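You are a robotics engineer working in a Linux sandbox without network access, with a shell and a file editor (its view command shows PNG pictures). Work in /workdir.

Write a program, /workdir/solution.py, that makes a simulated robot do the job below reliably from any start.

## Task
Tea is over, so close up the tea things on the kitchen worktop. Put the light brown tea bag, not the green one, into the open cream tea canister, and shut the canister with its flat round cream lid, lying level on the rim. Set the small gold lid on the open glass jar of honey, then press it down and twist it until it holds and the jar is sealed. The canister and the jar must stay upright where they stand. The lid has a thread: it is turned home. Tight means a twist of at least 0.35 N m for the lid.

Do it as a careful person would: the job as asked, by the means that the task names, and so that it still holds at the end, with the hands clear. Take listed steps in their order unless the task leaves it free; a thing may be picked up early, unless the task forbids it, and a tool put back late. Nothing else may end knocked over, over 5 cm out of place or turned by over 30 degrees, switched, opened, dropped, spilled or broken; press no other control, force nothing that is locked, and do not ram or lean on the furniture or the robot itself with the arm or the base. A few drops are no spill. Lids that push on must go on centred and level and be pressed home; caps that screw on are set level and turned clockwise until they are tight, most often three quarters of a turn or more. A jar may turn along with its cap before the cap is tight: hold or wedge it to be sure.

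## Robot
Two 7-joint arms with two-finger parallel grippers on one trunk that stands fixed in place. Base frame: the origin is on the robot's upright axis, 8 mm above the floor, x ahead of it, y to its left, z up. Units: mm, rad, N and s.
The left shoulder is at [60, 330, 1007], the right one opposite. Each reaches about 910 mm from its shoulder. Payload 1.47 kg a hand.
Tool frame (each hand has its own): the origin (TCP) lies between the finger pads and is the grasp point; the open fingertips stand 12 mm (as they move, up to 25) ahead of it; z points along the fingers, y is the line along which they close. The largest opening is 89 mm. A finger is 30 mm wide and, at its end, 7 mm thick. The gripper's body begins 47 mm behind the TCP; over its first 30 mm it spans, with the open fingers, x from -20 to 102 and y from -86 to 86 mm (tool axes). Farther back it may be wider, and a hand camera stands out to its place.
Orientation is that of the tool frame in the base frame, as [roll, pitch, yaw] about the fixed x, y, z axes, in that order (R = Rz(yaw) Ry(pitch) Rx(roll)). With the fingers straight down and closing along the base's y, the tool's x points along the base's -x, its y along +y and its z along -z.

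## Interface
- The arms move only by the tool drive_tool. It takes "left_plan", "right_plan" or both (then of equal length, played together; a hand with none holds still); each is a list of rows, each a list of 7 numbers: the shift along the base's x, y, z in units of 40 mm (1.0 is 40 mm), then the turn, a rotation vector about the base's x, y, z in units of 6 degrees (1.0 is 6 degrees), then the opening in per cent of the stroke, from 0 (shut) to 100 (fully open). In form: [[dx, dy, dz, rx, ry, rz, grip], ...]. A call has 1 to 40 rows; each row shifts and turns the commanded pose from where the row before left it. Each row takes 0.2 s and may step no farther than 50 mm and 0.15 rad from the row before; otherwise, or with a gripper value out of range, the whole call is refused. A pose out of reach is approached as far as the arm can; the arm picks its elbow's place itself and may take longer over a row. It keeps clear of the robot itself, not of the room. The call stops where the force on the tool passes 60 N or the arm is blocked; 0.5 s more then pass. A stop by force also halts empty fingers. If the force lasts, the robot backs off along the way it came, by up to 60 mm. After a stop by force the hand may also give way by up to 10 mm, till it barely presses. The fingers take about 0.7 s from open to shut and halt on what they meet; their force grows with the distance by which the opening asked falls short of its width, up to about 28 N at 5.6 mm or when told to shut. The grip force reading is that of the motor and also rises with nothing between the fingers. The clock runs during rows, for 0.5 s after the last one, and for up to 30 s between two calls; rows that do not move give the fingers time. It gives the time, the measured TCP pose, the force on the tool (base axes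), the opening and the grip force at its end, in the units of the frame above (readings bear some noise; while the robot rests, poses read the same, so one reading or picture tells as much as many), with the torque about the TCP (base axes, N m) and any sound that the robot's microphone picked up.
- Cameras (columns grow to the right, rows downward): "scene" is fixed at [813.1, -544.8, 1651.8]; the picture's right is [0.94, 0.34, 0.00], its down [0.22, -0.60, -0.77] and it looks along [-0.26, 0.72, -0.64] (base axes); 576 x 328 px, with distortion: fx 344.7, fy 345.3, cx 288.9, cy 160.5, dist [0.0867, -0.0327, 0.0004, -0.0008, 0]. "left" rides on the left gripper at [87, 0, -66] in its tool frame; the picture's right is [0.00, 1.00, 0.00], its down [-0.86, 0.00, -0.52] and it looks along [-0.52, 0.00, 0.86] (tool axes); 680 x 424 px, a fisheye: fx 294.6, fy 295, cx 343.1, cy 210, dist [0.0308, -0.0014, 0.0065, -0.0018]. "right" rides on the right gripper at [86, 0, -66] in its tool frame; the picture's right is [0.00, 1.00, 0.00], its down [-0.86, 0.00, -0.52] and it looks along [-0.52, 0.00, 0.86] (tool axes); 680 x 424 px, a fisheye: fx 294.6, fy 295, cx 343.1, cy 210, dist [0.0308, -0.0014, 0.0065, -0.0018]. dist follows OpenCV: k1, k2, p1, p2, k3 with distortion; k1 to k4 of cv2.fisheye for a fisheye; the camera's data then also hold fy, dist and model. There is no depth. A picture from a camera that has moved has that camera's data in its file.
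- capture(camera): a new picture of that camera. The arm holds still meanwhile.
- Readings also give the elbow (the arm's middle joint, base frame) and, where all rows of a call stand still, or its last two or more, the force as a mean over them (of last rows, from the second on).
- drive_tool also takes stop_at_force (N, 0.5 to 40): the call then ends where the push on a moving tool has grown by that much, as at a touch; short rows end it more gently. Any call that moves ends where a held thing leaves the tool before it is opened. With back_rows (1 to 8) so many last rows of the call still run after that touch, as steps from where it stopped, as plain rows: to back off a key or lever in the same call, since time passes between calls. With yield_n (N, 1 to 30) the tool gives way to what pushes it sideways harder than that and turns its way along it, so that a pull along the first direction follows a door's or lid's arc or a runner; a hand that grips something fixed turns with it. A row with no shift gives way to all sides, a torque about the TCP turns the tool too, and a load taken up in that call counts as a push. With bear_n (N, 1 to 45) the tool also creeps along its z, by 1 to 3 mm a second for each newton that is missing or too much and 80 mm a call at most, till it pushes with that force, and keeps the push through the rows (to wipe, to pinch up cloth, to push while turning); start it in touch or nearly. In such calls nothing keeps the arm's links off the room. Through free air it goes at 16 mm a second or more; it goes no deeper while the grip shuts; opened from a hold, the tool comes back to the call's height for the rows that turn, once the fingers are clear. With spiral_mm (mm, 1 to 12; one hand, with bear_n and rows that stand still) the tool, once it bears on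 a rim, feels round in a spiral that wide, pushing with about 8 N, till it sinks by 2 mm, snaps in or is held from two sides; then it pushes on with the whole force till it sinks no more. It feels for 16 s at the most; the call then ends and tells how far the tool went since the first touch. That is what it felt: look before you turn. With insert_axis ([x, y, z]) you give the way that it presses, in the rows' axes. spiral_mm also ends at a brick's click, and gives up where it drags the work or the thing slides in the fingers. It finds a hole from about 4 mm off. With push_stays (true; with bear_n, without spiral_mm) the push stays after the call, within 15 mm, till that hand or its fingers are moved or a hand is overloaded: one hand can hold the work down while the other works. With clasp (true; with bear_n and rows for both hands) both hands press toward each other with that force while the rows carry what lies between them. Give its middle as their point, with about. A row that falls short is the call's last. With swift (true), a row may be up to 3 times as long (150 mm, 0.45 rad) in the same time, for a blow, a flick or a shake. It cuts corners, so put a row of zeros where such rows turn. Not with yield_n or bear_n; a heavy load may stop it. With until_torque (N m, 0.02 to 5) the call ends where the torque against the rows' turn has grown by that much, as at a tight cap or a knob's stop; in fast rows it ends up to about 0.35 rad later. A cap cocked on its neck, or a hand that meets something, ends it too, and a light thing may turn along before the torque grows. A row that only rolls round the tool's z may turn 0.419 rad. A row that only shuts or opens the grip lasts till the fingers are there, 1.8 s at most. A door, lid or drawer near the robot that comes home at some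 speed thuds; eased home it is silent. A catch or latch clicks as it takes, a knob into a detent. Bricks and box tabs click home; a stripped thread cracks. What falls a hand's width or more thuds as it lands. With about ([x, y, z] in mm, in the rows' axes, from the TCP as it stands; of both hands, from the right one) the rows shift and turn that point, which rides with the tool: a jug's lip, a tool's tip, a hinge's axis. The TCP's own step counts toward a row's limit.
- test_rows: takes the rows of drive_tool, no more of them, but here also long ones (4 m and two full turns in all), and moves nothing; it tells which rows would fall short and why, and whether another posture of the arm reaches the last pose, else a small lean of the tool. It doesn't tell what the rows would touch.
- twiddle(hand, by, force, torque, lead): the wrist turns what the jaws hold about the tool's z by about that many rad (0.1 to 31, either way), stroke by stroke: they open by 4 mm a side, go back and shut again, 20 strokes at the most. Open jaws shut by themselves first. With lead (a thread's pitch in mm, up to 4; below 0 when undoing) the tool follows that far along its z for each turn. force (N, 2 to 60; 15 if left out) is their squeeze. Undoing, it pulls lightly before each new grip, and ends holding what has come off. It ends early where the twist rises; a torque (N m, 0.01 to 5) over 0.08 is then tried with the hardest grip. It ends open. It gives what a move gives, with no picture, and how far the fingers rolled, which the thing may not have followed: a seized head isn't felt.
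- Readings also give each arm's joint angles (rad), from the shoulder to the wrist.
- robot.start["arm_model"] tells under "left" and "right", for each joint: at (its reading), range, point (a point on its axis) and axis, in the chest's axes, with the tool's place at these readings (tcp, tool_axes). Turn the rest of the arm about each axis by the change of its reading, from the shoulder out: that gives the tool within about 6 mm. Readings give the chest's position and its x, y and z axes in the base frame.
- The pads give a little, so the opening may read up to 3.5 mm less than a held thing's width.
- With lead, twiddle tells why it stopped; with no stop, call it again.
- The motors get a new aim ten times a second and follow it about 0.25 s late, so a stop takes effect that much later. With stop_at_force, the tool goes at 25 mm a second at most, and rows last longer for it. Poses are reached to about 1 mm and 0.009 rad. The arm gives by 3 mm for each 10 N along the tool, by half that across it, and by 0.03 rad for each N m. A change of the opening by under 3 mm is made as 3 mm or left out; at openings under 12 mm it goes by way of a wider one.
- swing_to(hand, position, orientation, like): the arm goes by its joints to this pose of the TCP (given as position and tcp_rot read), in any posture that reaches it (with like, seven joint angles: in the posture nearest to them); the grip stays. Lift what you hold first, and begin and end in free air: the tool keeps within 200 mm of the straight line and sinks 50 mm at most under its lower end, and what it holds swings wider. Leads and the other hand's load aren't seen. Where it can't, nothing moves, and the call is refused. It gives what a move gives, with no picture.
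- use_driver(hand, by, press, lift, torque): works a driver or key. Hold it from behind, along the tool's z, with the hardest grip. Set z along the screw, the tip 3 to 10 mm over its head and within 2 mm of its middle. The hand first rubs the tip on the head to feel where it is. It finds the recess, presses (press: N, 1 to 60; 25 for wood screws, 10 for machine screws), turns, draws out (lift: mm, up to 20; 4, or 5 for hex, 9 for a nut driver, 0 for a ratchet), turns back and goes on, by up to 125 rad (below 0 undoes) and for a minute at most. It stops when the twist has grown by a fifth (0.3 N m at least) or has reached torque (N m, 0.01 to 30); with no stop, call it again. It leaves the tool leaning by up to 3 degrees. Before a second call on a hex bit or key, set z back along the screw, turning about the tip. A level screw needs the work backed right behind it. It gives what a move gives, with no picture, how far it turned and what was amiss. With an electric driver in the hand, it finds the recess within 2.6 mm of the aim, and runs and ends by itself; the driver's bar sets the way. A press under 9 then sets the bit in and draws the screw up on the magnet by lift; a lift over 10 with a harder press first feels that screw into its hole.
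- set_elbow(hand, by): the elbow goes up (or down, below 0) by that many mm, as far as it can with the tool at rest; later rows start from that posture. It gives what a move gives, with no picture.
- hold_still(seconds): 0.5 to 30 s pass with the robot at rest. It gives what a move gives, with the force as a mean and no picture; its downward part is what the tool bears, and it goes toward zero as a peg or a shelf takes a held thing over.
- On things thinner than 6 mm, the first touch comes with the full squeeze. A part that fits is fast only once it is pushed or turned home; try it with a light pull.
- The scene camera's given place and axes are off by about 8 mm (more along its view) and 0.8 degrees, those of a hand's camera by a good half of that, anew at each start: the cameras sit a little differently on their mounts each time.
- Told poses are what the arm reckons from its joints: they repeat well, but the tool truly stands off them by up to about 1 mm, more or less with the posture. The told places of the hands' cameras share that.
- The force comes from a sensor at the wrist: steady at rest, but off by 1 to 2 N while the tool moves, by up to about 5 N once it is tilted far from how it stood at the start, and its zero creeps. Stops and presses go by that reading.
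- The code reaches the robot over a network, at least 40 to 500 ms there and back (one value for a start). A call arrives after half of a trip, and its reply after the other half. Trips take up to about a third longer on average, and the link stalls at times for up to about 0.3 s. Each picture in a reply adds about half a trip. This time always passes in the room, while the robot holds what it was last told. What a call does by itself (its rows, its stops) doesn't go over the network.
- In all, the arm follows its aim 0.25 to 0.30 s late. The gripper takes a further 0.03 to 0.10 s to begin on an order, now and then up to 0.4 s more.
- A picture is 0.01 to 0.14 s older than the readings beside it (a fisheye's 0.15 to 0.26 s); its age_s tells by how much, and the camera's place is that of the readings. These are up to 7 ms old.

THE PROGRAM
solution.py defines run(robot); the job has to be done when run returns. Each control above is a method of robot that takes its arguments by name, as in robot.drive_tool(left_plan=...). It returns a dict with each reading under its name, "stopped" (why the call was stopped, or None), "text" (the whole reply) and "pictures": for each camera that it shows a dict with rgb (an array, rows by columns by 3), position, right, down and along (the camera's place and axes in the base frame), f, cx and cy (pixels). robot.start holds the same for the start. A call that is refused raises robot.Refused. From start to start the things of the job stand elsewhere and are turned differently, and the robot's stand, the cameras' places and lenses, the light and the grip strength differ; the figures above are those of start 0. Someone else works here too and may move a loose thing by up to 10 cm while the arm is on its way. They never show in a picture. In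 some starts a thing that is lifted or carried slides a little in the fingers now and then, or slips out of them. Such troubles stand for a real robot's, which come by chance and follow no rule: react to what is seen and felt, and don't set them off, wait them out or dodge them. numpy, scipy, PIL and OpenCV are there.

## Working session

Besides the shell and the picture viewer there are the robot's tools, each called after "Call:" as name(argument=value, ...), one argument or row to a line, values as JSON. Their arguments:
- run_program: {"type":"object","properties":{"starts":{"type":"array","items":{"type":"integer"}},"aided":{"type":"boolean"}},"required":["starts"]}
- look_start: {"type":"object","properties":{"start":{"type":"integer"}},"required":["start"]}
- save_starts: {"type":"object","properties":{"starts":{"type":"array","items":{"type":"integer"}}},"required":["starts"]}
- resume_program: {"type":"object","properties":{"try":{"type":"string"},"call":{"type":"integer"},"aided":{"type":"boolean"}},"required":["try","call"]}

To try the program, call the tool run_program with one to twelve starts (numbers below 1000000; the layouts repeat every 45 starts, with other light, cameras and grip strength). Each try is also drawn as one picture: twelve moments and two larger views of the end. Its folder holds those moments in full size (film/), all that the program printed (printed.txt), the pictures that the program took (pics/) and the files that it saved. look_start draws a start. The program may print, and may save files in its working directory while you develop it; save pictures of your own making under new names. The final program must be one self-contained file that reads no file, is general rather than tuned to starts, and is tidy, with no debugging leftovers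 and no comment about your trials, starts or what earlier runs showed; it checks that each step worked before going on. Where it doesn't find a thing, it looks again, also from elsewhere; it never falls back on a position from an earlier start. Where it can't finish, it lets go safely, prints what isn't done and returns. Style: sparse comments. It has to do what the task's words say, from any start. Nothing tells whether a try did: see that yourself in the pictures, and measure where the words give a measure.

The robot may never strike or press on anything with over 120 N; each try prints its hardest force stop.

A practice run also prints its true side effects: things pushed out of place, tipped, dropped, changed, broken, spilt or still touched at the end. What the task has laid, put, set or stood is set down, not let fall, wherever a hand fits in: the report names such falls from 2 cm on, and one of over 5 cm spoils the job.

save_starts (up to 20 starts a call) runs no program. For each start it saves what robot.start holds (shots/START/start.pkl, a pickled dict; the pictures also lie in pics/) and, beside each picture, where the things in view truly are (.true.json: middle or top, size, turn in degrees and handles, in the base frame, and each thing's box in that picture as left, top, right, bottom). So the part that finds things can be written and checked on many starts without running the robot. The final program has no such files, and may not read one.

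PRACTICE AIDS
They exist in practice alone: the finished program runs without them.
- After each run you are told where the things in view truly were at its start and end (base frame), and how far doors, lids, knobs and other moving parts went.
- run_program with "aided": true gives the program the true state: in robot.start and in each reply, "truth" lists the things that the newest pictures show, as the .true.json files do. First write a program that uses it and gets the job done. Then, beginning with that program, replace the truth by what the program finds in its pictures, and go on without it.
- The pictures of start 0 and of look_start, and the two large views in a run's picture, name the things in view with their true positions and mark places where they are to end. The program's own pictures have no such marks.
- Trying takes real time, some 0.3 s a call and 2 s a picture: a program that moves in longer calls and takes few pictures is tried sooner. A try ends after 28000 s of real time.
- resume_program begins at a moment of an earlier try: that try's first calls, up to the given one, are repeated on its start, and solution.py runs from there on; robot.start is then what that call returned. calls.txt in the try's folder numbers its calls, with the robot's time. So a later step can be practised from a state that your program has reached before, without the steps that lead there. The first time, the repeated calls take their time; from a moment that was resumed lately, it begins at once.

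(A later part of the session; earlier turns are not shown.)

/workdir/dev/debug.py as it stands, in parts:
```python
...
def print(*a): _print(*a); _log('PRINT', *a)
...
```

```bash
cd /workdir; cat dev/job.py
```

```text
# ---------------------------------------------------------------- the job

TIGHT, FIRM = 0.35, 0.5  # N m: the twist that the gold lid needs, and that which it is given
LID_SEAT, CAP_SEAT = 127, 101  # height of a lid's foot over its vessel's when it is home
LID_PITCH, LID_DROOP, DIP = 36.5, 13, 9
LOOKOUTS = (0, 30), (-45, 30), (-20, 55), (-65, 45), (35, 40)  # heading and lean

# How a held thing can shift: its pivot, the spread of its shifts and tilts, and guesses (forward, across, up, droop).
PLAY_IN_HAND = {
    BAG: ((0, 0, 4), (3, 0.3, 0.3, 0.1, 0.5), ((0, -7, 7), (0,), (0,), (0,))),
    LID: ((-44, 0, 8), (0.7, 3, 0.5, 0.5, 3), ((0,), (0, -8, 8), (0,), range(-18, 19, 3))),
    CAP: ((0, 0, 8), (2, 0.2, 2, 0.1, 0.3), ((0, -5, 5), (0,), (0, -4, 4, 8), (0,))),
}


def pinch_pose(point, heading, lean, opening):
    """The pose whose pads close on the upright through a point, with the fingers' lowest corner at its height."""
    tool, inset = attitude(heading, lean), min(13, 0.45 * lean)
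    return point - tool @ (-inset, 0, fingertip(opening)) + (16 - inset) * np.sin(np.radians(lean)) * UP, tool


def flange_pose(point, tool, opening):
    """The pose that has the lower fingertip's pad at a point, for jaws that close up and down."""
    return point - tool @ (0, -np.sign(tool[2, 1]) * opening / 2, fingertip(opening)), tool


class Job:
    def __init__(self, robot):
        self.arms = [Arm(robot, "left"), Arm(robot, "right")]
        self.troubles = Trouble, robot.Refused, ValueError, cv2.error
        self.foot, self.yaw, self.views = {}, {}, {}
        self.not_at = {name: [] for name in SIZE}  # places that a close look has ruled out, such as glints
        self.level = self.arms[0].shoulder[2]
        self.held = None  # the held thing's foot and axes in the tool frame
        self.taken_from = {}  # for an arm that holds something: its pose and opening at the pick
        self.flange_openings = cycle((25.5, 25.5, 27.5))  # jaws with far to go may flick the cream lid away
        self.empty_hue, self.high_side = None, ZERO
        self.turned, self.twist = 0, 0

    @property
    def crossing(self):
        return self.level + 210

    def arm_for(self, *names):
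        """The arm nearer to these things; the other makes way."""
        arm, other = sorted(self.arms, key=lambda arm: max(apart(self.foot[name], arm.shoulder) for name in names))
        self.withdraw(other)
        return arm

    def withdraw(self, arm):
        if np.linalg.norm(arm.tcp - arm.lookout()[0]) > 5:
            arm.travel(*arm.lookout(), self.crossing)

    def accomplish(self, step, worked):
        for _ in range(6):
            self.guarded(step)
            verdict = self.guarded(worked)
            if verdict or verdict is None and self.guarded(worked):
                return True
        return False

    def guarded(self, action):
        try:
            return action()
        except self.troubles as trouble:
            print("Trouble:", trouble)
            self.let_go()

    def let_go(self):
        """Sets down what is held where it was taken, and takes the hands away."""
        for arm in self.arms:
            with suppress(*self.troubles):
                if arm in self.taken_from:
                    tcp, tool, opening = self.taken_from[arm]
                    arm.travel(tcp * FLAT + self.crossing * UP, tool, self.crossing, step=15)
                    arm.drive(min(0, tcp[2] + 30 - arm.tcp[2]) * UP, step=5, stop_at_force=6)
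                    arm.touch(arm.tcp[2] - tcp[2] - 1, 5)
                    self.release(arm, opening)
                    arm.drive(-25 * arm.tool[:, 2], step=5)
            with suppress(*self.troubles):
                self.withdraw(arm)

    def release(self, arm, opening):
        arm.jaws(opening)
        del self.taken_from[arm]

    # ---- finding things

    def find_things(self):
        pairs = []
        for arm in self.arms:
            arm.swing(*arm.lookout(15))
            shots = []
            for heading, arm.grip in ((15, 89), (-15, 89), (0, 40)):
                arm.move(*arm.lookout(heading))
                shots.append(arm.shot())
            arm.mount = calibrate(shots)
            pairs.append([View(*shot, arm.mount) for shot in shots[:2]])
        self.level = worktop_height(pairs) + 1
        self.survey([CANISTER, LID, BAG, JAR, CAP], sum(pairs, []))
        self.level = np.median([foot[2] for foot in self.foot.values()])

    def survey(self, names, views):
        """Finds things anywhere in reach, looking from more and more places."""
        def missing():
            return [name for name in names if not any(
                some and self.note(some, name, (600, 0, self.level), 750) for some in (views, views[-1:]))]

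        names = missing()
        for (heading, lean), arm in product(LOOKOUTS, self.arms[::-1]):
            if names:
                arm.grip = 89
                arm.travel(*arm.lookout(max(heading, -40) if arm.side == "left" else heading, lean), self.crossing)
                views = views + [arm.look()]
                self.withdraw(arm)
                names = missing()
        if names:
            raise Trouble("cannot find the " + " and the ".join(names))

    def note(self, views, name, centre, reach):
        """Records where the pictures show a thing. Returns whether they do."""
        ruled_out = self.not_at[name] if reach > 300 else []
        if name == BAG and reach > 300:
            if CANISTER not in self.foot or LID not in self.foot:
                return False
            centre, reach = self.foot[CANISTER], 300
        found = [f for f in detect(views, name, np.array(centre, float), reach)
                 if all(apart(f[1], place) > 25 for place in ruled_out)]
        if name == BAG:
            found = [f for f in found if self.brownness(views, f[1]) > 0.02]
            found.sort(key=lambda f: -self.brownness(views, f[1]) if f[0] > 0.55 else 1)
        if found:
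            self.foot[name], self.yaw[name], self.views[name] = *found[0][1:], views
        return bool(found)

    def brownness(self, views, foot):
        """How much redder and darker than the cream lid a tea bag is; the green one is neither."""
        pairs = [(view.tint(foot + 6 * UP, 12), view.tint(self.foot[LID] + 26 * UP, 26)) for view in views]
        bag, lid = max(pairs, key=lambda pair: pair[0][2] * pair[1][2] - pair[0][1] - pair[1][1])
        return (bag[0] - lid[0]) @ (1, -1.3, 0)

    def views_of(self, arm, point, back=45, tool=None):
        """Two pictures from over a point, the last with the camera right above it."""
        heading, views = arm.heading(point), []
        if tool is None:
            arm.grip = 89
        for aside in (-70, 0):
            tcp = (point + spin(heading) @ (-back, aside, 0)) * FLAT + self.crossing * UP
            tools = [attitude(heading, lean) for lean in range(35, 71, 5)] if tool is None else [tool]
            while arm.slack(tcp, tools[-1]) < 10:
                tcp = tcp - 10 * ahead(heading)
            arm.travel(tcp, next(t for t in tools if arm.slack(tcp, t) >= 10), self.crossing)
            views.append(arm.look())
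        return views

    def find(self, arm, name, tool=None):
        """Locates a thing from close by. A hand that holds something keeps the given tool axes."""
        for back, reach in ((45, 130), (130, 300), (45, 130), (75, 130), (20, 130)):
            last = self.foot[name] * FLAT + self.level * UP
            if not self.note(self.views_of(arm, last, back, tool), name, last, reach):
                if reach == 300 and tool is None:
                    self.not_at[name].append(last)
                    with suppress(Trouble):
                        self.survey([name], [])
            elif tool is not None or reach == 130 and apart(last, self.foot[name]) < 110:
                return self.foot[name]
        raise Trouble(f"cannot find the {name}")

    def still_there(self, name, view):
        foot, yaw, shares = refine(self.views[name] + [view], name, self.foot[name], self.yaw[name])
        if shares[-1] < 0.8 * LEAST_SHARE[name] or apart(foot, self.foot[name]) > 3:
            return False
        self.foot[name], self.yaw[name] = foot, yaw
        return True

    # ---- choosing and making grips

    def room(self, arm, pose, opening, ignore):
        """The least of a pose's margins: to the things around it and to the end of the arm's reach."""
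        spheres = hand_spheres(*pose, opening)
        gaps = [gap_to_tube(spheres, foot, *SIZE[name]) for name, foot in self.foot.items() if name not in ignore]
        return min(arm.slack(*pose), arm.slack(pose[0] * FLAT + self.crossing * UP, pose[1]), *gaps)

    def least_lean(self, arm, point, start):
        """The steepest way, from start on, in which the fingers reach down to a point."""
        return next((lean for lean in range(start, 65, 2)
                     if self.room(arm, pinch_pose(point, arm.heading(point), lean, 50), 50, SIZE) > 10), 65)

    def reach_for(self, arm, name, opening, choose):
        """Brings the open hand just over the pose that choose() gives, starting over if the thing seems moved."""
        seen_at = ZERO
        for _ in range(4):
            found_again = apart(seen_at, self.find(arm, name)) < 3
            seen_at, (tcp, tool) = self.foot[name], choose()
            arm.grip = opening
            arm.travel(tcp + 45 * UP, tool, self.crossing)
            if self.still_there(name, arm.look()) or found_again:
                tcp = tcp + self.foot[name] - seen_at
                if not arm.drive(tcp + 8 * UP - arm.tcp, step=5, stop_at_force=6):
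                    arm.move(tcp + 6 * UP, tool, exact=True)
                    if self.still_there(name, arm.look()) or found_again:
                        return tcp
        raise Trouble(f"cannot get at the {name}")

    def pick(self, arm, name, opening, squeeze, headings, leans):
        """Takes a flat thing by its sides and lifts it."""
        def choose():
            own = arm.heading(self.foot[name])
            poses = [(pinch_pose(self.foot[name], h, lean, opening), 0.05 * abs(h - own) + 0.1 * lean)
                     for h in headings() for lean in leans if abs(h - own) < 80]
            return max(poses, key=lambda p: min(self.room(arm, p[0], opening, [name]), 15) - p[1] / 4)[0]

        tcp = self.reach_for(arm, name, opening, choose)
        if not arm.touch(22):
            raise Trouble(f"found no ground beside the {name}")
        foot = self.foot[name] + (arm.tcp - tcp) * UP
        arm.drive(2.8 * UP)
        self.taken_from[arm] = arm.tcp, arm.tool, opening
        arm.jaws(squeeze)
        self.held = (foot - arm.tcp) @ arm.tool * (1, 0, 1), arm.tool.T @ facing(arm.tool)
        arm.move(arm.tcp + 30 * UP, step=8)

    def reach_for_flange(self, arm, opening):
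        def choose():
            foot, own, options = self.foot[LID], arm.heading(self.foot[LID]), []
            for turn, roll in product(range(-70, 71, 10), (-90, 90)):
                way, tool = ahead(own + turn), attitude(own + turn, 90 - LID_PITCH, roll)
                tcp, _ = flange_pose(foot - 60 * way + 5.8 * UP, tool, opening)
                room = min(*(self.room(arm, (tcp + d * way, tool), opening, [LID]) for d in (0, 30)),
                           apart(foot + 16 * way, self.foot[CANISTER]) - 94)
                options.append((min(room, 15) - 0.03 * abs(turn) - 0.001 * roll, tcp, tool))
            return max(options, key=lambda option: option[0])[1:]

        tcp = self.reach_for(arm, LID, opening, choose)
        if not arm.touch(8.5, 2):
            arm.move(tcp + UP, exact=True)

    def pinch_lid(self, arm):
        """The cream lid is wider than the jaws open, so they take its flange from above and below."""
        way, across = facing(arm.tool)[:, 0], (self.foot[LID] - arm.tcp) @ arm.tool[:, 0]
        arm.drive(20 * way, step=3, stop_at_force=12)
        if not 13 < arm.jaws(0) < 25:
            arm.jaws(28)
            arm.drive(-20 * way, step=5)
            raise Trouble("the jaws missed the cream lid")
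        self.taken_from[arm] = arm.tcp, arm.tool, 28
        arm.move(arm.tcp + 30 * UP + 9 * way, step=2)
        arm.move(arm.tcp * FLAT + self.crossing * UP, step=15)
        axes = facing(arm.tool) @ spin(LID_DROOP, (0, 1, 0))
        foot = axes @ (44, 0, -8) + across * arm.tool[:, 0] - flange_pose(ZERO, arm.tool, arm.opening)[0]
        self.held = foot @ arm.tool, arm.tool.T @ axes
        self.check_hold(arm, LID, arm.look())

    # ---- carrying

    def check_hold(self, arm, name, view):
        """Updates from a picture how the held thing sits in the fingers."""
        if arm.opening < 8:
            del self.taken_from[arm]
            raise Trouble(f"the {name} slipped out of the fingers")
        pivot, spread, guesses = PLAY_IN_HAND[name]
        foot, axes = arm.tcp + arm.tool @ self.held[0], arm.tool @ self.held[1]
        about, fits = foot + axes @ pivot, []
        for *shift, droop in product(*guesses):
            turn, shift = spin(droop, axes[:, 1]), axes @ shift
            guess = about + shift + turn @ (foot - about)
            fits.append(fit_tilted([view], name, guess, turn @ axes, about + shift, spread))
        foot, axes, share = max(fits, key=lambda f: f[2] - 0.006 * np.linalg.norm(f[0] - foot))
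        if share > (0.3 if name == LID else 0.5):
            self.held = (foot - arm.tcp) @ arm.tool, arm.tool.T @ axes

    def tilt(self, arm):
        return -np.degrees(np.arcsin(arm.tool[2] @ self.held[1][:, 0]))

    def over(self, arm, vessel, forward, height, tilt):
        """The pose that has the held thing's foot at this place from a vessel's mouth, its far side tilted down."""
        heading = arm.heading(self.foot[vessel])
        tool = spin(heading) @ spin(tilt, (0, 1, 0)) @ self.held[1].T
        return self.foot[vessel] + spin(heading) @ (forward, 0, SIZE[vessel][1] + height) - tool @ self.held[0], tool

    def bring(self, arm, name, vessel, *place):
        """Carries the held thing to a place over a vessel, until a picture from there confirms both."""
        found_again = False
        for _ in range(5):
            arm.travel(*self.over(arm, vessel, *place), self.crossing, step=18, rate=5)
            arm.unwind()
            view, seen_at = arm.look(), self.foot[vessel]
            self.check_hold(arm, name, view)
            if not (self.still_there(vessel, view) or found_again):
                found_again = apart(self.find(arm, vessel, arm.tool), seen_at) < 3
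            elif np.linalg.norm(self.over(arm, vessel, *place)[0] - arm.tcp) < 6:
                return
        raise Trouble(f"cannot get the {name} over the {vessel}")

    def dip(self, arm, vessel, forward, height):
        """Lowers a tilted lid a little off centre, so that its far edge passes the rim."""
        arm.move(*self.over(arm, vessel, forward, 22, DIP), step=15, rate=4)
        arm.move(*self.over(arm, vessel, forward, 11, DIP), exact=True, step=6)
< truncated lines 301-378 >
...))
        self.lift_onto_canister(arm)

    def lift_onto_canister(self, arm):
        self.pinch_lid(arm)
        for _ in range(3):
            self.bring(arm, LID, CANISTER, -3, 45, DIP)
            self.dip(arm, CANISTER, -3.5, 3.5)
            self.check_hold(arm, LID, arm.look())
            if abs(self.tilt(arm) - DIP) < 2.5:  # else the lid has sagged on the way down
                break
        self.ease_on(arm, CANISTER, 6, 3)
        arm.touch(10, 2)
        self.roll_off_rim(arm)

    def roll_off_rim(self, arm):
        """Tips the jaws as they open: the lower finger lies on the rim, and a plain pull would drag the canister."""
        (way, across, _), tool, opening = facing(arm.tool).T, arm.tool, arm.opening
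        tip = arm.tcp - flange_pose(ZERO, tool, opening)[0]
        del self.taken_from[arm]
        for share in np.linspace(0, 1, 7)[1:]:
            arm.grip = opening + share * (44 - opening)
            tipped = spin(share * (lean_of(tool) - 35), across) @ tool
            arm.move(*flange_pose(tip - share ** 2 * (3 * way + 2 * UP), tipped, arm.grip), rate=3)
        arm.drive(3 * UP - 2 * way, step=1)
        arm.drive(-20 * way, step=4)

    def cream_lid_is_on(self):
        return self.is_on(LID, CANISTER, LID_SEAT + 3)

    def press_cream_lid(self):
        arm = self.arm_for(CANISTER)
        if self.high_side.any():
            faces_arm = self.high_side @ ahead(arm.heading(self.foot[LID])) < -0.5
            (self.lay_cream_lid_anew if faces_arm else self.nudge_cream_lid)(arm)
            if not self.cream_lid_is_on():
                raise Trouble("the cream lid is no longer on the canister")
        arm.jaws(0)
        tcp, tool = self.fingertips_on(arm, self.top_when_home(LID, CANISTER, LID_SEAT) + 20 * self.high_side)
        arm.travel(tcp + 25 * UP, tool, self.crossing)
        self.push_down(arm, tcp, tool, 45)

    def lay_cream_lid_anew(self, arm):
        """Takes a lid that hangs on the rim by its high side and lays it on again."""
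        point = self.foot[LID] * FLAT + 62 * self.high_side + (self.foot[CANISTER][2] + 144) * UP
        heading = np.degrees(np.arctan2(*-self.high_side[1::-1]))
        poses = [flange_pose(point, attitude(heading, 90 - LID_PITCH, roll), 28) for roll in (-90, 90)]
        arm.grip = 28
        self.withdraw(arm)
        arm.travel(*max(poses, key=lambda pose: self.room(arm, pose, 28, [LID, CANISTER])), self.crossing, exact=True)
        self.lift_onto_canister(arm)

    def nudge_cream_lid(self, arm):
        """Pushes a lid that hangs on the rim inward from its high side."""
        lid, way = self.foot[LID], self.high_side
        for distance in range(50, 90):
            tcp, tool = self.fingertips_on(arm, lid * FLAT + distance * way + (self.foot[CANISTER][2] + 146) * UP)
            if gap_to_tube(hand_spheres(tcp, tool, 0), lid, 49, 26) > 6:
                break
        arm.jaws(0)
        arm.travel(tcp, tool, self.crossing, step=10)
        arm.drive(-(14 + 6 * max(0, way @ tool[:, 2])) * way, step=1, stop_at_force=5)
        arm.move(tcp, step=5)

    def top_when_home(self, name, vessel, seat):
        return self.foot[name] * FLAT + (self.foot[vessel][2] + seat + SIZE[name][1]) * UP

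    def feel_lid(self, name, vessel, seat):
        """How far a lid stands proud of its seat at three spots, and the directions of these from its middle."""
        arm, top = self.arm_for(vessel), self.top_when_home(name, vessel, seat)
        spots = np.array([ahead(arm.heading(top) + a) for a in (180, 60, -60)])
        tcp, tool = self.fingertips_on(arm, top)
        arm.jaws(0)
        arm.travel(tcp + 25 * UP, tool, self.crossing)
        return [self.push_down(arm, tcp + 0.55 * SIZE[name][0] * spot, tool) for spot in spots], spots

    def cream_lid_is_home(self):
        heights, spots = self.feel_lid(LID, CANISTER, LID_SEAT)
        self.high_side = unit(heights @ spots) if np.ptp(heights) > 1.8 else ZERO
        return np.ptp(heights) <= 1.8 and np.mean(heights) < 3

    # ---- gold lid

    def set_on_gold_lid(self):
        arm = self.arm_for(JAR, CAP)
        lean = self.least_lean(arm, self.find(arm, JAR) + 113 * UP, 15) + DIP
        self.pick(arm, CAP, 70, 0, lambda: range(-150, 151, 10), range(min(lean, 64), 65, 4))
        self.bring(arm, CAP, JAR, -65, 25, 0)
        if abs(arm.opening - 57) > 4:
            raise Trouble("the gold lid sits badly in the fingers")
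        free = arm.force
        self.dip(arm, JAR, 3.5, -9)
        self.ease_on(arm, JAR, -6, 0)
        arm.touch(12, 5)
        if arm.tcp[2] > self.over(arm, JAR, 0, -5, 0)[0][2]:
            arm.drive(rest=2, bear_n=8, spiral_mm=4, insert_axis=[0, 0, -1])
        if arm.tcp[2] > self.over(arm, JAR, 0, -4, 0)[0][2] and arm.comes_away(free):
            raise Trouble("the gold lid does not go over the jar's neck")
        self.release(arm, 70)
        arm.move(arm.tcp + 30 * UP, step=8)

    def gold_lid_is_on(self):
        if not self.is_on(CAP, JAR, CAP_SEAT + 3):
            return False
        self.foot[JAR] = self.foot[CAP] * FLAT + self.foot[JAR] * UP
        return True

    def best_stroke(self, arm, leans, holder):
        """The merit of the best clockwise stroke on the gold lid, with its lean and its headings, from and to."""
        def margin(heading, lean, lift):
            pose = pinch_pose(self.foot[JAR] + (CAP_SEAT + 3.5 + lift) * UP, heading, lean, 57)
            return min(self.room(arm, pose, 68, [JAR, CAP]), gap_between(hand_spheres(*pose, 68), holder), 22)

        own, best = arm.heading(self.foot[JAR]), (-999, None)
        headings = own + np.arange(75, -76, -5)
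        for lean in leans:
            margins = [margin(heading, lean, 0) for heading in headings]
            for first, last in combinations(range(len(headings)), 2):
                start, end, least = headings[first], headings[last], min(margins[first:last + 1])
                merit = start - end + least - 0.3 * abs(lean - 15) - 0.2 * abs((start + end) / 2 - own)
                if 4 <= last - first <= 11 and least > 7 and merit > best[0]:
                    if min(margin(start, lean, lift) for lift in (25, 50, 90, 135)) > 7:
                        best = merit, (lean, start, end)
        return best

    def plan_hold(self, arm, other):
        """The other hand's pose on the jar and the stroke that stays clear of it; None if it cannot reach."""
        jar, best = self.foot[JAR], (-999, None)
        for turn, (height, lean) in product(range(-40, 41, 10), ((66, 73), (46, 69))):
            way, tool = ahead(other.heading(jar) + turn), attitude(other.heading(jar) + turn, lean)
            short = max(10, -other.slack(jar + height * UP, tool) / np.cos(np.radians(turn)))
            tcp = jar + height * UP - short * way
            if short < 37 and self.room(other, (tcp - 65 * way, tool), 89, [JAR, CAP]) > 15:
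                merit, stroke = self.best_stroke(arm, range(5, 76, 10), hand_spheres(tcp, tool, 66))
                best = max(best, (merit - 0.3 * abs(turn) - 3 * short, (tcp, tool, stroke)), key=lambda b: b[0])
        return best[1]

    def tighten_gold_lid(self):
        arm = self.arm_for(JAR)
        other = self.arms[arm is self.arms[0]]
        plan = self.plan_hold(arm, other)
        if plan is None:
            return self.tighten_one_handed(arm, other)
        tcp, tool, stroke = plan
        behind = tcp - 65 * facing(tool)[:, 0]
        self.withdraw(arm)
        other.grip = 89
        other.travel(behind, tool, self.crossing + 10, step=25)
        try:
            self.sight_jar(arm, stroke)
            other.drive(tcp - other.tcp, step=5, stop_at_force=6)
            if apart(tcp, other.tcp) > 5:
                raise Trouble("the other hand does not get to the jar")
            if apart(tcp, self.foot[JAR]) > 20:  # mere fingertips squeeze the jar away unless its lid is held
                self.screw(arm, stroke, 450, 13, other)
            elif abs(other.jaws(0) - 66) < 6:
                self.screw(arm, stroke, 450, 8)
            else:
                raise Trouble("the other hand missed the jar")
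        finally:
            with suppress(*self.troubles):
                arm.travel(*arm.lookout(), self.crossing + 40)
            other.jaws(89)
            other.move(behind, tool, step=15)

    def sight_jar(self, arm, stroke):
        """The jar's foot, from a picture of the gold lid on it, taken just over the start of the stroke."""
        (lean, start, end), arm.grip = stroke, 68
        tcp, tool = pinch_pose(self.foot[JAR] + 145 * UP, start, lean, 57)
        hardest = attitude(max(start, end, key=lambda heading: abs(heading - arm.heading(tcp))), lean)
        arm.travel(tcp, tool, self.crossing + 40 if apart(tcp, arm.tcp) > 10 else 0, via=hardest, step=25)
        foot, _, shares = refine([arm.look()], CAP, self.foot[JAR] + (CAP_SEAT + 1.5) * UP, 0, 2)
        if shares[0] < 0.5:
            raise Trouble("the jar has moved")
        self.foot[CAP], self.foot[JAR] = foot, foot * FLAT + self.foot[JAR] * UP
        return self.foot[JAR]

    def screw(self, arm, stroke, angle, push, helper=None):
        """Presses and turns the gold lid, stroke by stroke, until it is firm or has turned by this angle."""
        (lean, start, end), limit = stroke, self.turned + angle
        axis = self.sight_jar(arm, stroke) + (CAP_SEAT + 3.5) * UP
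        tcp, tool = pinch_pose(axis, start, lean, 57)
        try:
            while self.turned < limit - 5 and self.twist < FIRM:
                arm.move(tcp, tool, exact=True, step=8)
                twist = self.make_stroke(arm, axis, min(start - end, limit - self.turned), push, helper)
                self.twist = max(self.twist, twist)
                self.turned += max(5, turn_between(arm.tool, tool)[2])
                if twist > TIGHT:  # the pads may slip before the twist is firm
                    limit = min(limit, self.turned + 40)
                arm.move(arm.tcp * FLAT + tcp * UP, exact=True)
                arm.drive(turn=turn_between(arm.tool, tool) * UP, about=axis)
        finally:
            arm.jaws(68)
            arm.move(tcp, tool)
            arm.move(tcp + 40 * UP, step=10)

    def make_stroke(self, arm, axis, angle, push, helper):
        """One clockwise stroke, which goes on in small steps if it is stopped early. Returns the twist at its end."""
        tool, free, idle = arm.tool, arm.force, arm.twist(axis)
        if abs(arm.jaws(0) - 57) > 4:
            raise Trouble("the fingers missed the gold lid")
        arm.press(push, free)
        if helper:
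            helper.jaws(50)
        for _ in range(2):
            if arm.drive(ZERO, -angle / 2 * UP, axis, rate=2.5 if self.turned + angle < 225 else 0.8, until_torque=0.2):
                break
        for _ in range(int(min(angle, 20) - turn_between(arm.tool, tool)[2])):
            strain = (arm.force - arm.tool @ tool.T @ free - push * UP) * (UP if helper else 1)
            arm.drive((0.4 * strain).clip(-8, 8), -UP, axis, rest=2)
            if arm.twist(axis) - idle > FIRM + 0.08:
                break
        arm.drive(rest=2)
        loaded = arm.twist(axis)
        if helper:
            helper.jaws(76)
        arm.unload(free)
        arm.jaws(68)
        return loaded - arm.twist(axis)

    def tighten_one_handed(self, arm, other):
        """Pressing keeps the jar still only while the lid runs down its thread, so the last twist is wrung on."""
        stroke = self.best_stroke(arm, [15], hand_spheres(other.tcp, other.tool, 89))[1]
        if stroke is None:
            raise Trouble("the jar stands too far off for one hand")
        self.screw(arm, stroke, max(270 - self.turned, 25), 16)
        for offset in 9, 12.5, 11:  # a lid that still turns rolls the jar outward; too far out, the jar slips away
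            if self.twist < TIGHT and self.gold_lid_is_on():
                self.twist = self.wring(arm, self.sight_jar(arm, stroke), offset)

    def wring(self, arm, jar, offset):
        """Cants the open jaws like a wrench, one finger on the lid and one on the jar, both off their axis.

        The push that holds the jar down goes through the lid. Returns the twist between the lid and the jar.
        """
        axes = spin(arm.heading(jar) + 30)
        beside_jar, beside_lid = np.sqrt(np.square([34, 28.3]) - offset ** 2)
        drop = np.sqrt(89 ** 2 + 8 ** 2 - (beside_jar + beside_lid) ** 2)
        cant = np.degrees(np.arctan2(drop, beside_jar + beside_lid) - np.arctan2(8, 89))
        on_lid, hinge = jar + axes @ (-offset, -beside_lid, 115), axes[:, 0]
        tool = spin(-cant, hinge) @ axes @ attitude(0, 0)
        tcp, arm.grip = on_lid - tool @ (15, 44.5, fingertip(89) - 8), 89
        for shift in (0, 6, 80), (0, 6, 10), (0, -2, 6):
            arm.move(tcp + axes @ shift, tool, exact=True)
        free, idle, greatest = arm.force, arm.moment(on_lid), 0
        arm.drive(-10 * UP, step=0.7, stop_at_force=2.5)
        loading = [(push, 0.06 * push) for push in (8, 16, 26, 36, 46, 50, 50, 50, 50)]
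        easing = [(push, 0.046 * push) for push in (42, 34, 26, 18, 10)]
        for push, wanted in loading + easing:  # with more couple the jar tips, with less the finger runs off the lid
            if arm.tcp[2] < tcp[2] - 8:
                break
            strain, couple = arm.force - free - push * UP, (arm.moment(on_lid) - idle) @ hinge
            greatest = max(greatest, couple)
            arm.drive((strain * (0.4, 0.4, 0.6)).clip(-7, 7), np.clip(1.2 * (couple - wanted), -1, 1) * hinge, on_lid,
                      step=2, rest=2)
        arm.unload(free)
        arm.drive(turn=turn_between(arm.tool, tool) + 4 * hinge, about=on_lid, rate=1)
        arm.move(arm.tcp + axes @ (0, 8, 80), step=5)
        return 0.88 * greatest * offset / drop  # friction along the jar takes a share of the couple

    def jar_is_sealed(self):
        if not self.gold_lid_is_on() or self.twist < TIGHT:
            return False
        heights, _ = self.feel_lid(CAP, JAR, CAP_SEAT)
        return np.ptp(heights) < 1.5 and np.mean(heights) < 5


def run(robot):
    job = Job(robot)
    steps = [("find the tea things", job.find_things, lambda: len(job.foot) == len(SIZE)),
             ("put the tea bag into the canister", job.put_in_tea_bag, job.tea_bag_is_in),
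             ("lay the cream lid on the canister", job.lay_on_cream_lid, job.cream_lid_is_on),
             ("press the cream lid home", job.press_cream_lid, job.cream_lid_is_home),
             ("set the gold lid on the honey jar", job.set_on_gold_lid, job.gold_lid_is_on),
             ("screw the gold lid tight", job.tighten_gold_lid, job.jar_is_sealed)]
    while steps and job.accomplish(*steps[0][1:]):
        del steps[0]
    job.let_go()
    if steps:
        print("Not done:", "; ".join(step[0] for step in steps))
    else:
        print(f"Done. The gold lid took a twist of {job.twist:.2f} N m.")
```

```bash
cd /workdir; sed -n 298,380p dev/job.py; cat dev/motion.py
```

```text
        """Lowers a tilted lid a little off centre, so that its far edge passes the rim."""
        arm.move(*self.over(arm, vessel, forward, 22, DIP), step=15, rate=4)
        arm.move(*self.over(arm, vessel, forward, 11, DIP), exact=True, step=6)
        if arm.touch(11 - height, 3):
            arm.drive(1.5 * UP)

    def ease_on(self, arm, vessel, forward, tilt):
        """Draws the dipped edge against the rim, which centres the lid, and rights it."""
        axes = spin(arm.heading(self.foot[vessel]))
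        arm.drive(axes @ (forward, 0, 0), step=1)
        far_edge = arm.tcp + arm.tool @ self.held[0] + axes @ (SIZE[vessel][0] - 6, 0, 0)
        arm.drive(turn=(tilt - self.tilt(arm)) * axes[:, 1], about=far_edge, rate=0.7, stop_at_force=3)

    def is_on(self, name, vessel, height):
        """Whether a lid is seen on its vessel; both may have been moved."""
        for back in (45, 75, 105):
            seat = self.foot[vessel] + height * UP
            views = self.views_of(self.arm_for(vessel), seat, back)
            if any(self.note(views, name, seat, reach) for reach in (24, 130)):
                if apart(self.foot[name], seat) < 24:
                    return True
                self.foot[vessel] = self.foot[name] * FLAT + self.foot[vessel] * UP
        return False

    def fingertips_on(self, arm, point):
        heading, lean = arm.heading(point), self.least_lean(arm, point + 30 * ahead(arm.heading(point)), 25)
        return pinch_pose(point + 2 * ahead(heading), heading, lean, 0)

    def push_down(self, arm, tcp, tool, force=0):
        """Touches or presses with shut fingers at a pose. Returns how far above it they first touched."""
        arm.move(tcp + 16 * UP, tool)
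        free = arm.force
        if not arm.touch(26, 3):
            raise Trouble("the fingers found no lid")
        height = arm.tcp[2] - tcp[2]
        if force:
            arm.drive(rest=19, bear_n=force, insert_axis=[0, 0, -1])
            arm.unload(free)
        arm.move(tcp + 16 * UP, tool)
        return height

    # ---- tea bag

    def put_in_tea_bag(self):
        arm = self.arm_for(BAG, CANISTER)
        if self.empty_hue is None:
            self.empty_hue = self.look_into_canister()
        self.pick(arm, BAG, 62, 38, lambda: self.yaw[BAG] + np.arange(-270, 181, 90), range(30, 61, 5))
        tilt = lean_of(arm.tool) - self.least_lean(arm, self.foot[CANISTER] + 135 * UP, 30)
        self.bring(arm, BAG, CANISTER, 0, 35, tilt)
        for height in range(-22, 30, 2):
            tcp, tool = self.over(arm, CANISTER, 0, height, tilt)
            if gap_to_tube(hand_spheres(tcp, tool, 49), self.foot[CANISTER], 49, 135, 44) > 5:
                break
        above = self.over(arm, CANISTER, 0, 30, tilt)
        arm.move(*above)
        arm.drive(tcp - arm.tcp, step=3, stop_at_force=3)
        self.release(arm, 49)
        arm.move(*above, step=8)
        arm.jaws(70)

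    def look_into_canister(self):
        self.find(self.arm_for(BAG, CANISTER), CANISTER)
        return floor_hue(self.views[CANISTER][-1], self.foot[CANISTER])

    def tea_bag_is_in(self):
        """Whether the canister's floor shows a square, or a new patch of colour as from a bag that leans."""
        if self.empty_hue is None:
            return False
        patch = np.ptp(np.percentile(self.look_into_canister() - self.empty_hue, (20, 92)))
        floor = self.foot[CANISTER] + 3 * UP
        squares = candidates(self.views[CANISTER][-1:], BAG, floor, 20, 1.5)
        if patch > 0.08 or any(score > 0.62 and apart(foot, floor) < 22 for score, foot, _ in squares):
            del self.foot[BAG]
        return BAG not in self.foot

    # ---- cream lid

    def lay_on_cream_lid(self):
        arm = self.arm_for(LID, CANISTER)
        self.reach_for_flange(arm, next(self.flange_openings))
        self.lift_onto_canister(arm)



# ---------------------------------------------------------------- moving

def attitude(heading, lean, roll=0):
    """Tool axes with the fingers down, leant out along the heading; at roll 0 the camera is on the far side."""
    return spin(heading) @ spin(-lean, (0, 1, 0)) @ np.diag([1.0, -1.0, -1.0]) @ spin(roll)


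def facing(tool):
    """Level axes whose x is the heading of the fingers."""
    return spin(np.degrees(np.arctan2(tool[1, 2], tool[0, 2])))


def lean_of(tool):
    return np.degrees(np.arccos(-tool[2, 2]))


def turn_between(axes, others):
    return Rotation.from_matrix(others @ axes.T).as_rotvec(degrees=True)


def hand_spheres(tcp, tool, opening):
    """Centres and radii of spheres that cover a hand with its camera."""
    y, z = opening / 2, fingertip(opening)
    rods = [((x, y + 3.5, z - 4), (x, y + 3.5, z - 38), 4.5, 5) for x in (-12, 0, 12)]
    rods += [((x, y + 11, z - 46), (x, 20, -76), 8, 4) for x in (-9, 9)]
    rods += [((0, y + 7, z - 16), (0, y + 9, z - 42), 8, 3), ((0, y + 28, z - 64), (0, 40, -90), 15, 4),
             ((0, 10, -66), (0, 33, -66), 20, 2), ((0, 15, -108), (0, 12, -163), 40, 3),
             ((-40, 12, -100), (-40, 12, -105), 22, 1), ((0, 0, -190), (0, 0, -265), 44, 4),
             ((90, 0, -82), (90, 0, -82), 18, 1), ((75, 0, -92), (45, 0, -113), 13, 3)]
    centres = np.vstack([np.linspace(a, b, n) for a, b, _, n in rods])
    radii = np.concatenate([[radius] * n for _, _, radius, n in rods])
    return tcp + np.vstack([centres, centres * (1, -1, 1)]) @ tool.T, np.tile(radii, 2)


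def gap_between(a, b):
    return (cdist(a[0], b[0]) - a[1][:, None] - b[1]).min()


def gap_to_tube(spheres, foot, outer, height, inner=0):
    centres, radii = spheres
    out = np.maximum(apart(centres, foot) - outer, inner - apart(centres, foot))
    return (np.hypot(out.clip(0), (centres[:, 2] - foot[2] - height).clip(0)) - radii).min()


class Arm:
    def __init__(self, robot, side):
        self.robot, self.side, self.mount = robot, side, None
        self.shoulder = np.array([60.0, 330.0 if side == "left" else -330.0, 1007.0])
        self.read(robot.start)
        self.grip = self.opening

    def read(self, reply):
        value = {key[len(self.side) + 1:]: reply[key] for key in reply if key.startswith(self.side)}
        self.tcp = np.array(value["position"], float)
        self.tool = Rotation.from_euler("xyz", value["tcp_rot"]).as_matrix()
        self.force = np.array(value.get("mean force", value["ft_force"]), float)
        self.torque = np.array(value["ft_torque"], float)
        self.opening, self.joints = value["opening"], value["joint angles"]

    def heading(self, point):
        return np.degrees(np.arctan2(*(point - self.shoulder)[1::-1]))

    def slack(self, tcp, tool):
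        """How much farther the arm could stretch at this pose."""
        reach = tcp - 247 * tool[:, 2] - self.shoulder
        along = reach @ tool[:, 2]
        return 648 - np.hypot(along, np.sqrt(reach @ reach - along ** 2) - 76)

    def drive(self, shift=ZERO, turn=ZERO, about=None, step=40, rate=8, rest=0, **options):
        """Shifts the tool and turns it about a point, by step mm and rate degrees a row. Returns why it stopped."""
        lever = ZERO if about is None else self.tcp - about
        count = int(np.ceil(np.clip(max(np.linalg.norm(shift) / step, np.linalg.norm(turn) / rate), 1, 40 - rest)))
        path = np.array([shift * f + spin(f, turn) @ lever for f in np.linspace(0, 1, count + 1)])
        rows = np.zeros((count + rest, 7))
        rows[:count, :3], rows[:count, 3:6], rows[:, 6] = np.diff(path, axis=0) / 40, turn / count / 6, self.grip / 0.89
        reply = self.robot.drive_tool(**{self.side + "_plan": rows.clip(None, 100).tolist()}, **options)
        self.read(reply)
        return reply["stopped"] or ""

    def move(self, tcp, tool=None, exact=False, **options):
        """Goes straight to a pose through free air."""
        tool = self.tool if tool is None else tool
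        for _ in range(4):
            stopped = self.drive(tcp - self.tcp, turn_between(self.tool, tool), rest=1, **options)
            if stopped and "left the tool" not in stopped:
                raise Trouble(f"the {self.side} arm was stopped: {stopped}")
            if np.linalg.norm(tcp - self.tcp) < (0.7 if exact else 3):
                return
        if np.linalg.norm(tcp - self.tcp) > 3:
            raise Trouble(f"the {self.side} arm does not reach")

    def swing(self, tcp, tool):
        """Goes by the joints into an easy posture; on a straight way out, the shoulder may wind up."""
        self.read(self.robot.swing_to(hand=self.side, position=tcp.tolist(), like=[0, 0, 0, 1.4, 0, 0.6, 0],
                                      orientation=Rotation.from_matrix(tool).as_euler("xyz").tolist()))

    def unwind(self):
        """Near the end of the wrist's roll, the tool would stray from a straight way."""
        if abs(self.joints[-1]) > 2:
            with suppress(self.robot.Refused):
                self.swing(self.tcp, self.tool)

    def travel(self, tcp, tool, height, via=None, **options):
        """Goes to a pose, crossing over at no less than this height, in the posture that suits the tool axes via."""
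        if self.tcp[2] > self.lookout()[0][2] - 5:
            near = (tcp - 40 * ahead(self.heading(tcp))) * FLAT + max(tcp[2], height + 40) * UP
            with suppress(self.robot.Refused):
                self.swing(near, tool if via is None else via)
        elif self.tcp[2] < height - 10:
            self.move(self.tcp * FLAT + height * UP, **options)
        if tcp[2] < height - 10:
            self.move(tcp * FLAT + height * UP, tool, **options)
        self.move(tcp, tool, **options)

    def jaws(self, opening):
        self.grip = opening
        self.drive(rest=2)
        return self.opening

    def touch(self, depth, force=2.5):
        """Sinks until it is stopped twice at one height, by depth at the most. Returns whether it was."""
        lowest, stopped_at = self.tcp[2] - depth, np.inf
        for _ in range(6):
            stopped = "force" in self.drive((lowest - self.tcp[2]) * UP, step=0.7, stop_at_force=force)
            if self.tcp[2] > stopped_at - 1:
                return True
            if stopped:
                stopped_at = self.tcp[2]
            elif self.tcp[2] < lowest + 2:
                break
        return stopped_at < lowest + 3

    def press(self, force, free):
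        """Pushes straight down with this force; free is the force read with no contact."""
        for _ in range(14):
            strain = self.force - free - force * UP
            if strain[2] > -2 or "limit" in self.drive((strain / 2).clip(-7, 7), step=3, rest=2):
                return

    def unload(self, free):
        for _ in range(10):
            if self.force[2] - free[2] < 6:
                return
            self.drive(((self.force - free) * (0.5, 0.5, 0.7)).clip(-10, 10), step=5, rest=2)

    def comes_away(self, free):
        """Whether a light pull lifts the held thing alone. If more hangs on it, that is set down again."""
        height = self.tcp[2]
        for _ in range(12):
            self.drive(3 * UP, rest=3)
            if free[2] - self.force[2] > 1.5 and self.tcp[2] > height + 2:
                self.touch(15, 4)
                return False
            if self.tcp[2] > height + 10:
                break
        return True

    def moment(self, point):
        return self.torque + np.cross((self.tcp - point) / 1000, self.force)

    def twist(self, axis):
        """The torque on the tool about the upright through a point, anticlockwise from above."""
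        return self.moment(axis)[2]

    def shot(self):
        return self.robot.capture(camera=self.side)["pictures"][self.side], self.tcp, self.tool, self.opening

    def look(self):
        return View(*self.shot(), self.mount)

    def lookout(self, heading=0, lean=50):
        """A pose high over the worktop, clear of all that stands on it."""
        return self.shoulder + 450 * ahead(heading) + 210 * UP, attitude(heading, lean)
```

```bash
cd /workdir; ls runs/124_start221806 runs/124_start111061; cat runs/124_start221806/printed.txt; cat dev/build.sh dev/x3.py dev/x15.py dev/callno.py; cat dev/debug.py
```

```text
runs/124_start111061:
calls.txt
film
film.png
pics
printed.txt
solution.py

runs/124_start221806:
calls.txt
film
film.png
pics
printed.txt
solution.py
Done. The gold lid took a twist of 0.37 N m.
cd /workdir/dev; if [ "$1" = final ]; then cat vision.py motion.py job.py > ../solution.py; else cat vision.py motion.py job.py debug.py $1 > ../solution.py; fi; cat vision.py motion.py job.py > sol.py; python3 -c "import sol"
cd /workdir; python3 -c "import solution" && echo built

def _run(robot):
    job = Job(robot)
    job.find_things()
    rel = lambda: (_T['lid']['yaw'] - _T[_N[JAR]]['yaw']) % 360
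    if job.accomplish(job.set_on_gold_lid, job.gold_lid_is_on):
        r0 = rel()
        if ONE: Job.plan_hold = lambda *a: None
        print(job.accomplish(job.tighten_gold_lid, job.jar_is_sealed), [l[11:] for l in _L if 'CALL wring' in l], '%.2f' % job.twist, 'turn', (r0 - rel()) % 360)
    job.let_go()
ONE = True

def _tr(arm, tag):
    r = arm.robot.capture(camera='right')
    t = {t['name']: t for t in r['truth']}; j, l = t.get('clover honey jar'), t.get('lid')
    print(tag, arm.tcp, arm.force, j and (j['centre'], j['tilt']), j and l and (l['yaw'] - j['yaw']) % 360)
def _wring(self, arm, jar, offset):
        way, axes = ahead(arm.heading(jar)), spin(arm.heading(jar) + 30)
        beside_jar, beside_lid = np.sqrt(np.square([34, 28.3]) - offset ** 2)
        drop = np.sqrt(89 ** 2 + 8 ** 2 - (beside_jar + beside_lid) ** 2)
        cant = np.degrees(np.arctan2(drop, beside_jar + beside_lid) - np.arctan2(8, 89))
        on_lid, hinge = jar + axes @ (-offset, -beside_lid, 115), axes[:, 0]
        tool = spin(-cant, hinge) @ axes @ attitude(0, 0)
        tcp, arm.grip = on_lid - tool @ (15, 44.5, fingertip(89) - 8), 89
        for shift in (0, 6, 80), (0, 6, 10), (0, -2, 6):
            arm.move(tcp + axes @ shift, tool, exact=True)
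        free, idle = arm.force, arm.moment(on_lid)
        show = lambda: _tr(arm, '%.2f' % ((arm.moment(on_lid) - idle) @ hinge))
        print(arm.touch(16), arm.tcp[2] - tcp[2])
        for push in 8, 16, 26, 36, 46, 50, 50, 50, 50, 50, 43, 36, 29, 22, 15, 8:
            strain, couple = arm.force - free - push * UP, (arm.moment(on_lid) - idle) @ hinge
            r = arm.drive((strain * (0.4, 0.4, 0.6)).clip(-7, 7), np.clip(1.2 * (couple - 0.06 * push), -1, 1) * hinge, on_lid, step=2, rest=2); show()
            if r or arm.tcp[2] < tcp[2] - 10: print(r); break
        arm.unload(free)
        arm.drive(turn=turn_between(arm.tool, tool) + 4 * hinge, about=on_lid, rate=1)
        arm.move(arm.tcp + axes @ (0, 8, 80), step=5)
def run(robot):
    job = Job(robot); arm = job.arms[1]
    for offset in 11,:
        arm.shot()
        _wring(job, arm, _true(JAR) - 0.8 * UP, offset)
        _tr(arm, 'end')
import sys,re
L=open(f'/workdir/runs/{sys.argv[1]}/log.txt').read().split('\n');C=[c for c in open(f'/workdir/runs/{sys.argv[1]}/calls.txt').read().split('\n') if 'swing' not in c]
n=0
for i,l in enumerate(L):
    if re.match(r'[lr] |SHOT',l): n+=1
    if re.search(sys.argv[2],l): print(i,'call',C[n-1],'|',l[:70])


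# ======== development hooks
import pickle, sys, traceback
np.set_printoptions(precision=1, suppress=True, linewidth=220)
_N = {BAG: 'breakfast tea bag', CANISTER: 'tea canister', LID: 'tea canister lid', JAR: 'clover honey jar', CAP: 'lid'}
_T, _L, _S = {}, [], []
def _log(*a): _L.append(' '.join(str(x) for x in a))
def _true(name):
    t = _T.get(_N[name])
    return np.array(t['centre']) - SIZE[name][1] / 2 * UP if t else np.full(3, np.nan)
def _where(): return '<'.join(f'{f.name}' for f in traceback.extract_stack()[::-1] if f.name[0] not in '_<' and f.filename == traceback.extract_stack()[-1].filename)[:48]
_drive, _run, _note, _still, _refine, _tilted, _chk = Arm.drive, run, Job.note, Job.still_there, refine, fit_tilted, Job.check_hold
def _d(self, *a, **k):
    p = self.tcp; r = _drive(self, *a, **k)
    _log(self.side[0], _where(), 'p', self.tcp, 'd', self.tcp - p, 'F', self.force, 'Tz %.2f' % self.torque[2], 'op', self.opening, 'G', self.squeeze, 'q', self.q, r[28:70]); return r
_read = Arm.read
def _r(self, reply): _read(self, reply); self.squeeze = reply[self.side + '_gripper_force']; self.q = np.array(reply[self.side + '_joint angles'])
def _shot(self):
    r = self.robot.capture(camera=self.side)
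    for t in r.get('truth', []): _T[t['name']] = t
    c = dict(r['pictures'][self.side]); c.pop('rgb')
    _S.append(dict(tag=_where(), side=self.side, p=self.tcp, R=self.tool, opening=self.opening, cam=c, truth=dict(_T), mount=self.mount, foot=dict(_J[0].foot)))
    _log('SHOT', len(_S) - 1, *[f"{n}:{_T[_N[n]]['centre']}/{_T[_N[n]]['yaw']}/{_T[_N[n]]['tilt']}" for n in _N if _N[n] in _T])
    return r['pictures'][self.side], self.tcp, self.tool, self.opening
def _n(self, views, name, *a):
    r = _note(self, views, name, *a); _log('NOTE', name, r, self.foot.get(name), 'err', self.foot[name] - _true(name) if r else ''); return r
def _ref(*a):
    r = _refine(*a); _last[:] = r[2]; return r
def _til(*a):
    r = _tilted(*a); _last.append(r[2]); return r
def _s(self, name, view):
    r = _still(self, name, view); _log('STILL', name, r, ['%.2f' % s for s in _last], 'err', self.foot[name] - _true(name)); return r
def _c(self, arm, name, view):
    _last.clear(); h = self.held; _chk(self, arm, name, view); r = self.held; ax = arm.tool @ r[1]
    _log('HELD', name, r[0], 'from', h[0], 'share %.2f' % max(_last), 'tilt %.1f' % np.degrees(np.arcsin(-ax[2, 0])), _T.get(_N[name], {}).get('tilt'), 'err', (arm.tcp + arm.tool @ r[0] + SIZE[name][1] / 2 * (ax[:, 2] - UP) - _true(name)) @ facing(arm.tool))
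def _wrap(name, show):
    f = getattr(Job, name)
    def g(self, *a):
        r = f(self, *a); _log('CALL', name, show(self, a, r)); return r
    setattr(Job, name, g)
_wrap('feel_lid', lambda s, a, r: np.array(r[0]))
_wrap('plan_hold', lambda s, a, r: r and (r[0] - s.foot[JAR], np.array(r[2]), a[0].side))
_wrap('look_into_canister', lambda s, a, r: s.empty_hue is not None and '%.3f' % np.ptp(np.percentile(r - s.empty_hue, (20, 92))))
_wrap('release', lambda s, a, r: [(a[0].tcp - s.over(a[0], v, 0, 0, 0)[0]) @ facing(a[0].tool) for v in (JAR,) if apart(a[0].tcp, s.foot[v]) < 50])
for _k in 'tea_bag_is_in cream_lid_is_on cream_lid_is_home gold_lid_is_on jar_is_sealed'.split(): _wrap(_k, lambda s, a, r: r)
_wrap('make_stroke', lambda s, a, r: '%.0f:%.0f' % (s.turned, 100 * r))
_wrap('wring', lambda s, a, r: '%s:%.0f' % (a[2], 100 * r))
_wrap('sight_jar', lambda s, a, r: (r - _true(JAR), _last))
_init, _J, _last = Job.__init__, [], []
def _in(self, robot): _init(self, robot); _J[:] = [self]
Arm.drive, Arm.read, Arm.shot, Job.note, Job.still_there, refine, fit_tilted, Job.check_hold, Job.__init__ = _d, _r, _shot, _n, _s, _ref, _til, _c, _in
_print = print
def print(*a): _print(*a); _log('PRINT', *a)
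def run(robot):
    try:
        _run(robot)
    except Exception:
        print(traceback.format_exc()[-900:])
    finally:
        open('log.txt', 'w').write('\n'.join(_L)); pickle.dump(_S, open('meta.pkl', 'wb'))
    for a in _J[0].arms:
      with suppress(Exception):
        a.move(a.shoulder + [400, 0, 250], attitude(0, 30)); a.move(a.shoulder + [280, 0, 250], attitude(0, -15))
```

```bash
cd /workdir; head -5 runs/124_start221806/calls.txt; grep -n capture runs/124_start221806/calls.txt | tail -32 | tr '\n' ';'; echo; tail -3 runs/124_start221806/calls.txt; grep capture runs/124_start111061/calls.txt | tail -26 | tr '\n' ';'; tail -2 runs/124_start111061/calls.txt; cat dev/mm.py
```

```text
1 3.9 s swing_to
2 4.9 s drive_tool
3 5.0 s capture
4 7.1 s drive_tool
5 7.2 s capture
85:85 121.4 s capture;87:87 123.1 s capture;89:89 124.7 s capture;92:92 130.0 s capture;95:95 133.5 s capture;102:102 148.1 s capture;104:104 151.5 s capture;108:108 157.8 s capture;123:123 180.3 s capture;125:125 181.7 s capture;151:151 238.2 s capture;153:153 239.7 s capture;155:155 242.1 s capture;157:157 243.6 s capture;160:160 246.7 s capture;166:166 253.4 s capture;175:175 269.6 s capture;179:179 274.0 s capture;196:196 305.0 s capture;198:198 306.4 s capture;202:202 311.4 s capture;273:273 433.8 s capture;275:275 435.2 s capture;279:279 440.1 s capture;301:301 478.5 s capture;303:303 479.9 s capture;307:307 484.8 s capture;332:332 528.7 s capture;334:334 530.1 s capture;338:338 535.1 s capture;365:365 580.1 s capture;367:367 581.5 s capture;
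382 614.5 s drive_tool
383 615.8 s drive_tool
384 618.5 s drive_tool
63 91.6 s capture;66 97.2 s capture;69 100.8 s capture;76 115.5 s capture;78 118.9 s capture;82 125.0 s capture;97 147.2 s capture;99 148.7 s capture;125 205.1 s capture;127 206.6 s capture;129 209.2 s capture;131 210.7 s capture;134 213.9 s capture;139 219.6 s capture;148 235.6 s capture;162 262.9 s capture;164 264.4 s capture;168 269.4 s capture;233 385.2 s capture;235 386.6 s capture;239 391.7 s capture;268 439.6 s capture;270 441.1 s capture;274 446.1 s capture;301 493.2 s capture;303 495.5 s capture;319 531.5 s drive_tool
320 534.0 s drive_tool
import sys,glob
from PIL import Image, ImageDraw
run=sys.argv[1]; fs=[f for f in sorted(glob.glob(f'/workdir/runs/{run}/pics/*.png')) if '/000_' not in f]
calls=[l.split() for l in open(f'/workdir/runs/{run}/calls.txt') if 'capture' in l]
if len(sys.argv)==2: print(' '.join(f"{c[0]}{f.split('_')[-1][0]}" for c,f in zip(calls,fs))); sys.exit()
S=[(c,f) for c,f in zip(calls,fs) if c[0] in sys.argv[2:]]
W,H=476,297; m=Image.new('RGB',(W*3,H*((len(S)+2)//3)))
for i,(c,f) in enumerate(S):
    im=Image.open(f).convert('RGB').resize((W,H)); ImageDraw.Draw(im).text((5,5),c[0]+' '+f.split('/')[-1][:5],fill='red'); m.paste(im,(i%3*W,i//3*H))
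m.save('/workdir/dev/o.png')
```

```bash
cd /workdir; cat > solution.py <<'E'
def run(robot):
    for t in robot.start.get('truth', []):
        if t['name'] in ('lid', 'clover honey jar'): print(t['name'], t['centre'], t['yaw'], t['tilt'])
E
```

```text
(no output)
```

Call:
resume_program(
  try="124_start221806",
  call=202,
  aided=true,
)

```text
start 221806: the program ran to its end; ended at 311 s after 0 calls; force stops 0; side effects: none; picture: runs/125_start221806/film.png
truly, at the start (base frame, mm): breakfast tea bag middle [615.0, -384.0, 914.0], turned -50.0 degrees; tea canister middle [715.0, -470.0, 978.0], turned -50.0 degrees; tea canister lid middle [750.0, -310.0, 924.0], turned -50.0 degrees; clover honey jar middle [504.0, -610.0, 967.0], turned 160.0 degrees
truly, at the end (base frame, mm): breakfast tea bag middle [723.0, -472.0, 918.0], turned 78.0 degrees; tea canister middle [723.0, -473.0, 978.0], turned -51.0 degrees; tea canister lid middle [724.0, -473.0, 1051.0], turned -63.0 degrees; clover honey jar middle [502.0, -609.0, 967.0], turned 161.0 degrees; lid middle [507.0, -615.0, 1026.0], turned -30.0 degrees; large glass board middle [348.0, -687.0, 908.0], turned -50.0 degrees; white jug middle [635.0, -825.0, 1011.0], turned 30.0 degrees; brown mug middle [776.0, -649.0, 1180.0], turned -120.0 degrees; grey mug middle [781.0, -729.0, 1080.0], turned -45.0 degrees; white mug middle [797.0, -629.0, 990.0], turned -145.0 degrees; mug tree middle [811.0, -684.0, 1081.0], turned -50.0 degrees; kitchen roll middle [524.0, -958.0, 1021.0], turned -50.0 degrees; small glass board middle [724.0, -372.0, 908.0], turned -50.0 degrees; coffee canister middle [611.0, -819.0, 1438.0], turned -140.0 degrees; desert magnet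 middle [316.0, -473.0, 706.0], turned -140.0 degrees; sugar canister middle [519.0, -896.0, 1438.0], turned -140.0 degrees
truly, parts that move: front right ring knob turns from 0 (shut) to 165 (open) degrees: 0 at the start, 0 to 0 on the way, 0 at the end; back right ring knob turns from 0 (shut) to 165 (open) degrees: 0 at the start, 0 to 0 on the way, 0 at the end; top oven dial turns from 0 (shut) to 200 (open) degrees: 0 at the start, 0 to 0 on the way, 0 at the end; kettle lid turns from 0 (shut) to 82 (open) degrees: -0 at the start, -0 to -0 on the way, -0 at the end; cutlery unit right drawer slides from 0 (shut) to 417 (open) mm: 0 at the start, 0 to 0 on the way, 0 at the end; cutlery unit left drawer slides from 0 (shut) to 417 (open) mm: 0 at the start, 0 to 0 on the way, 0 at the end
clover honey jar [502.0, -609.0, 967.0] 161.0 0
lid [507.0, -615.0, 1026.0] -30.0 21
```

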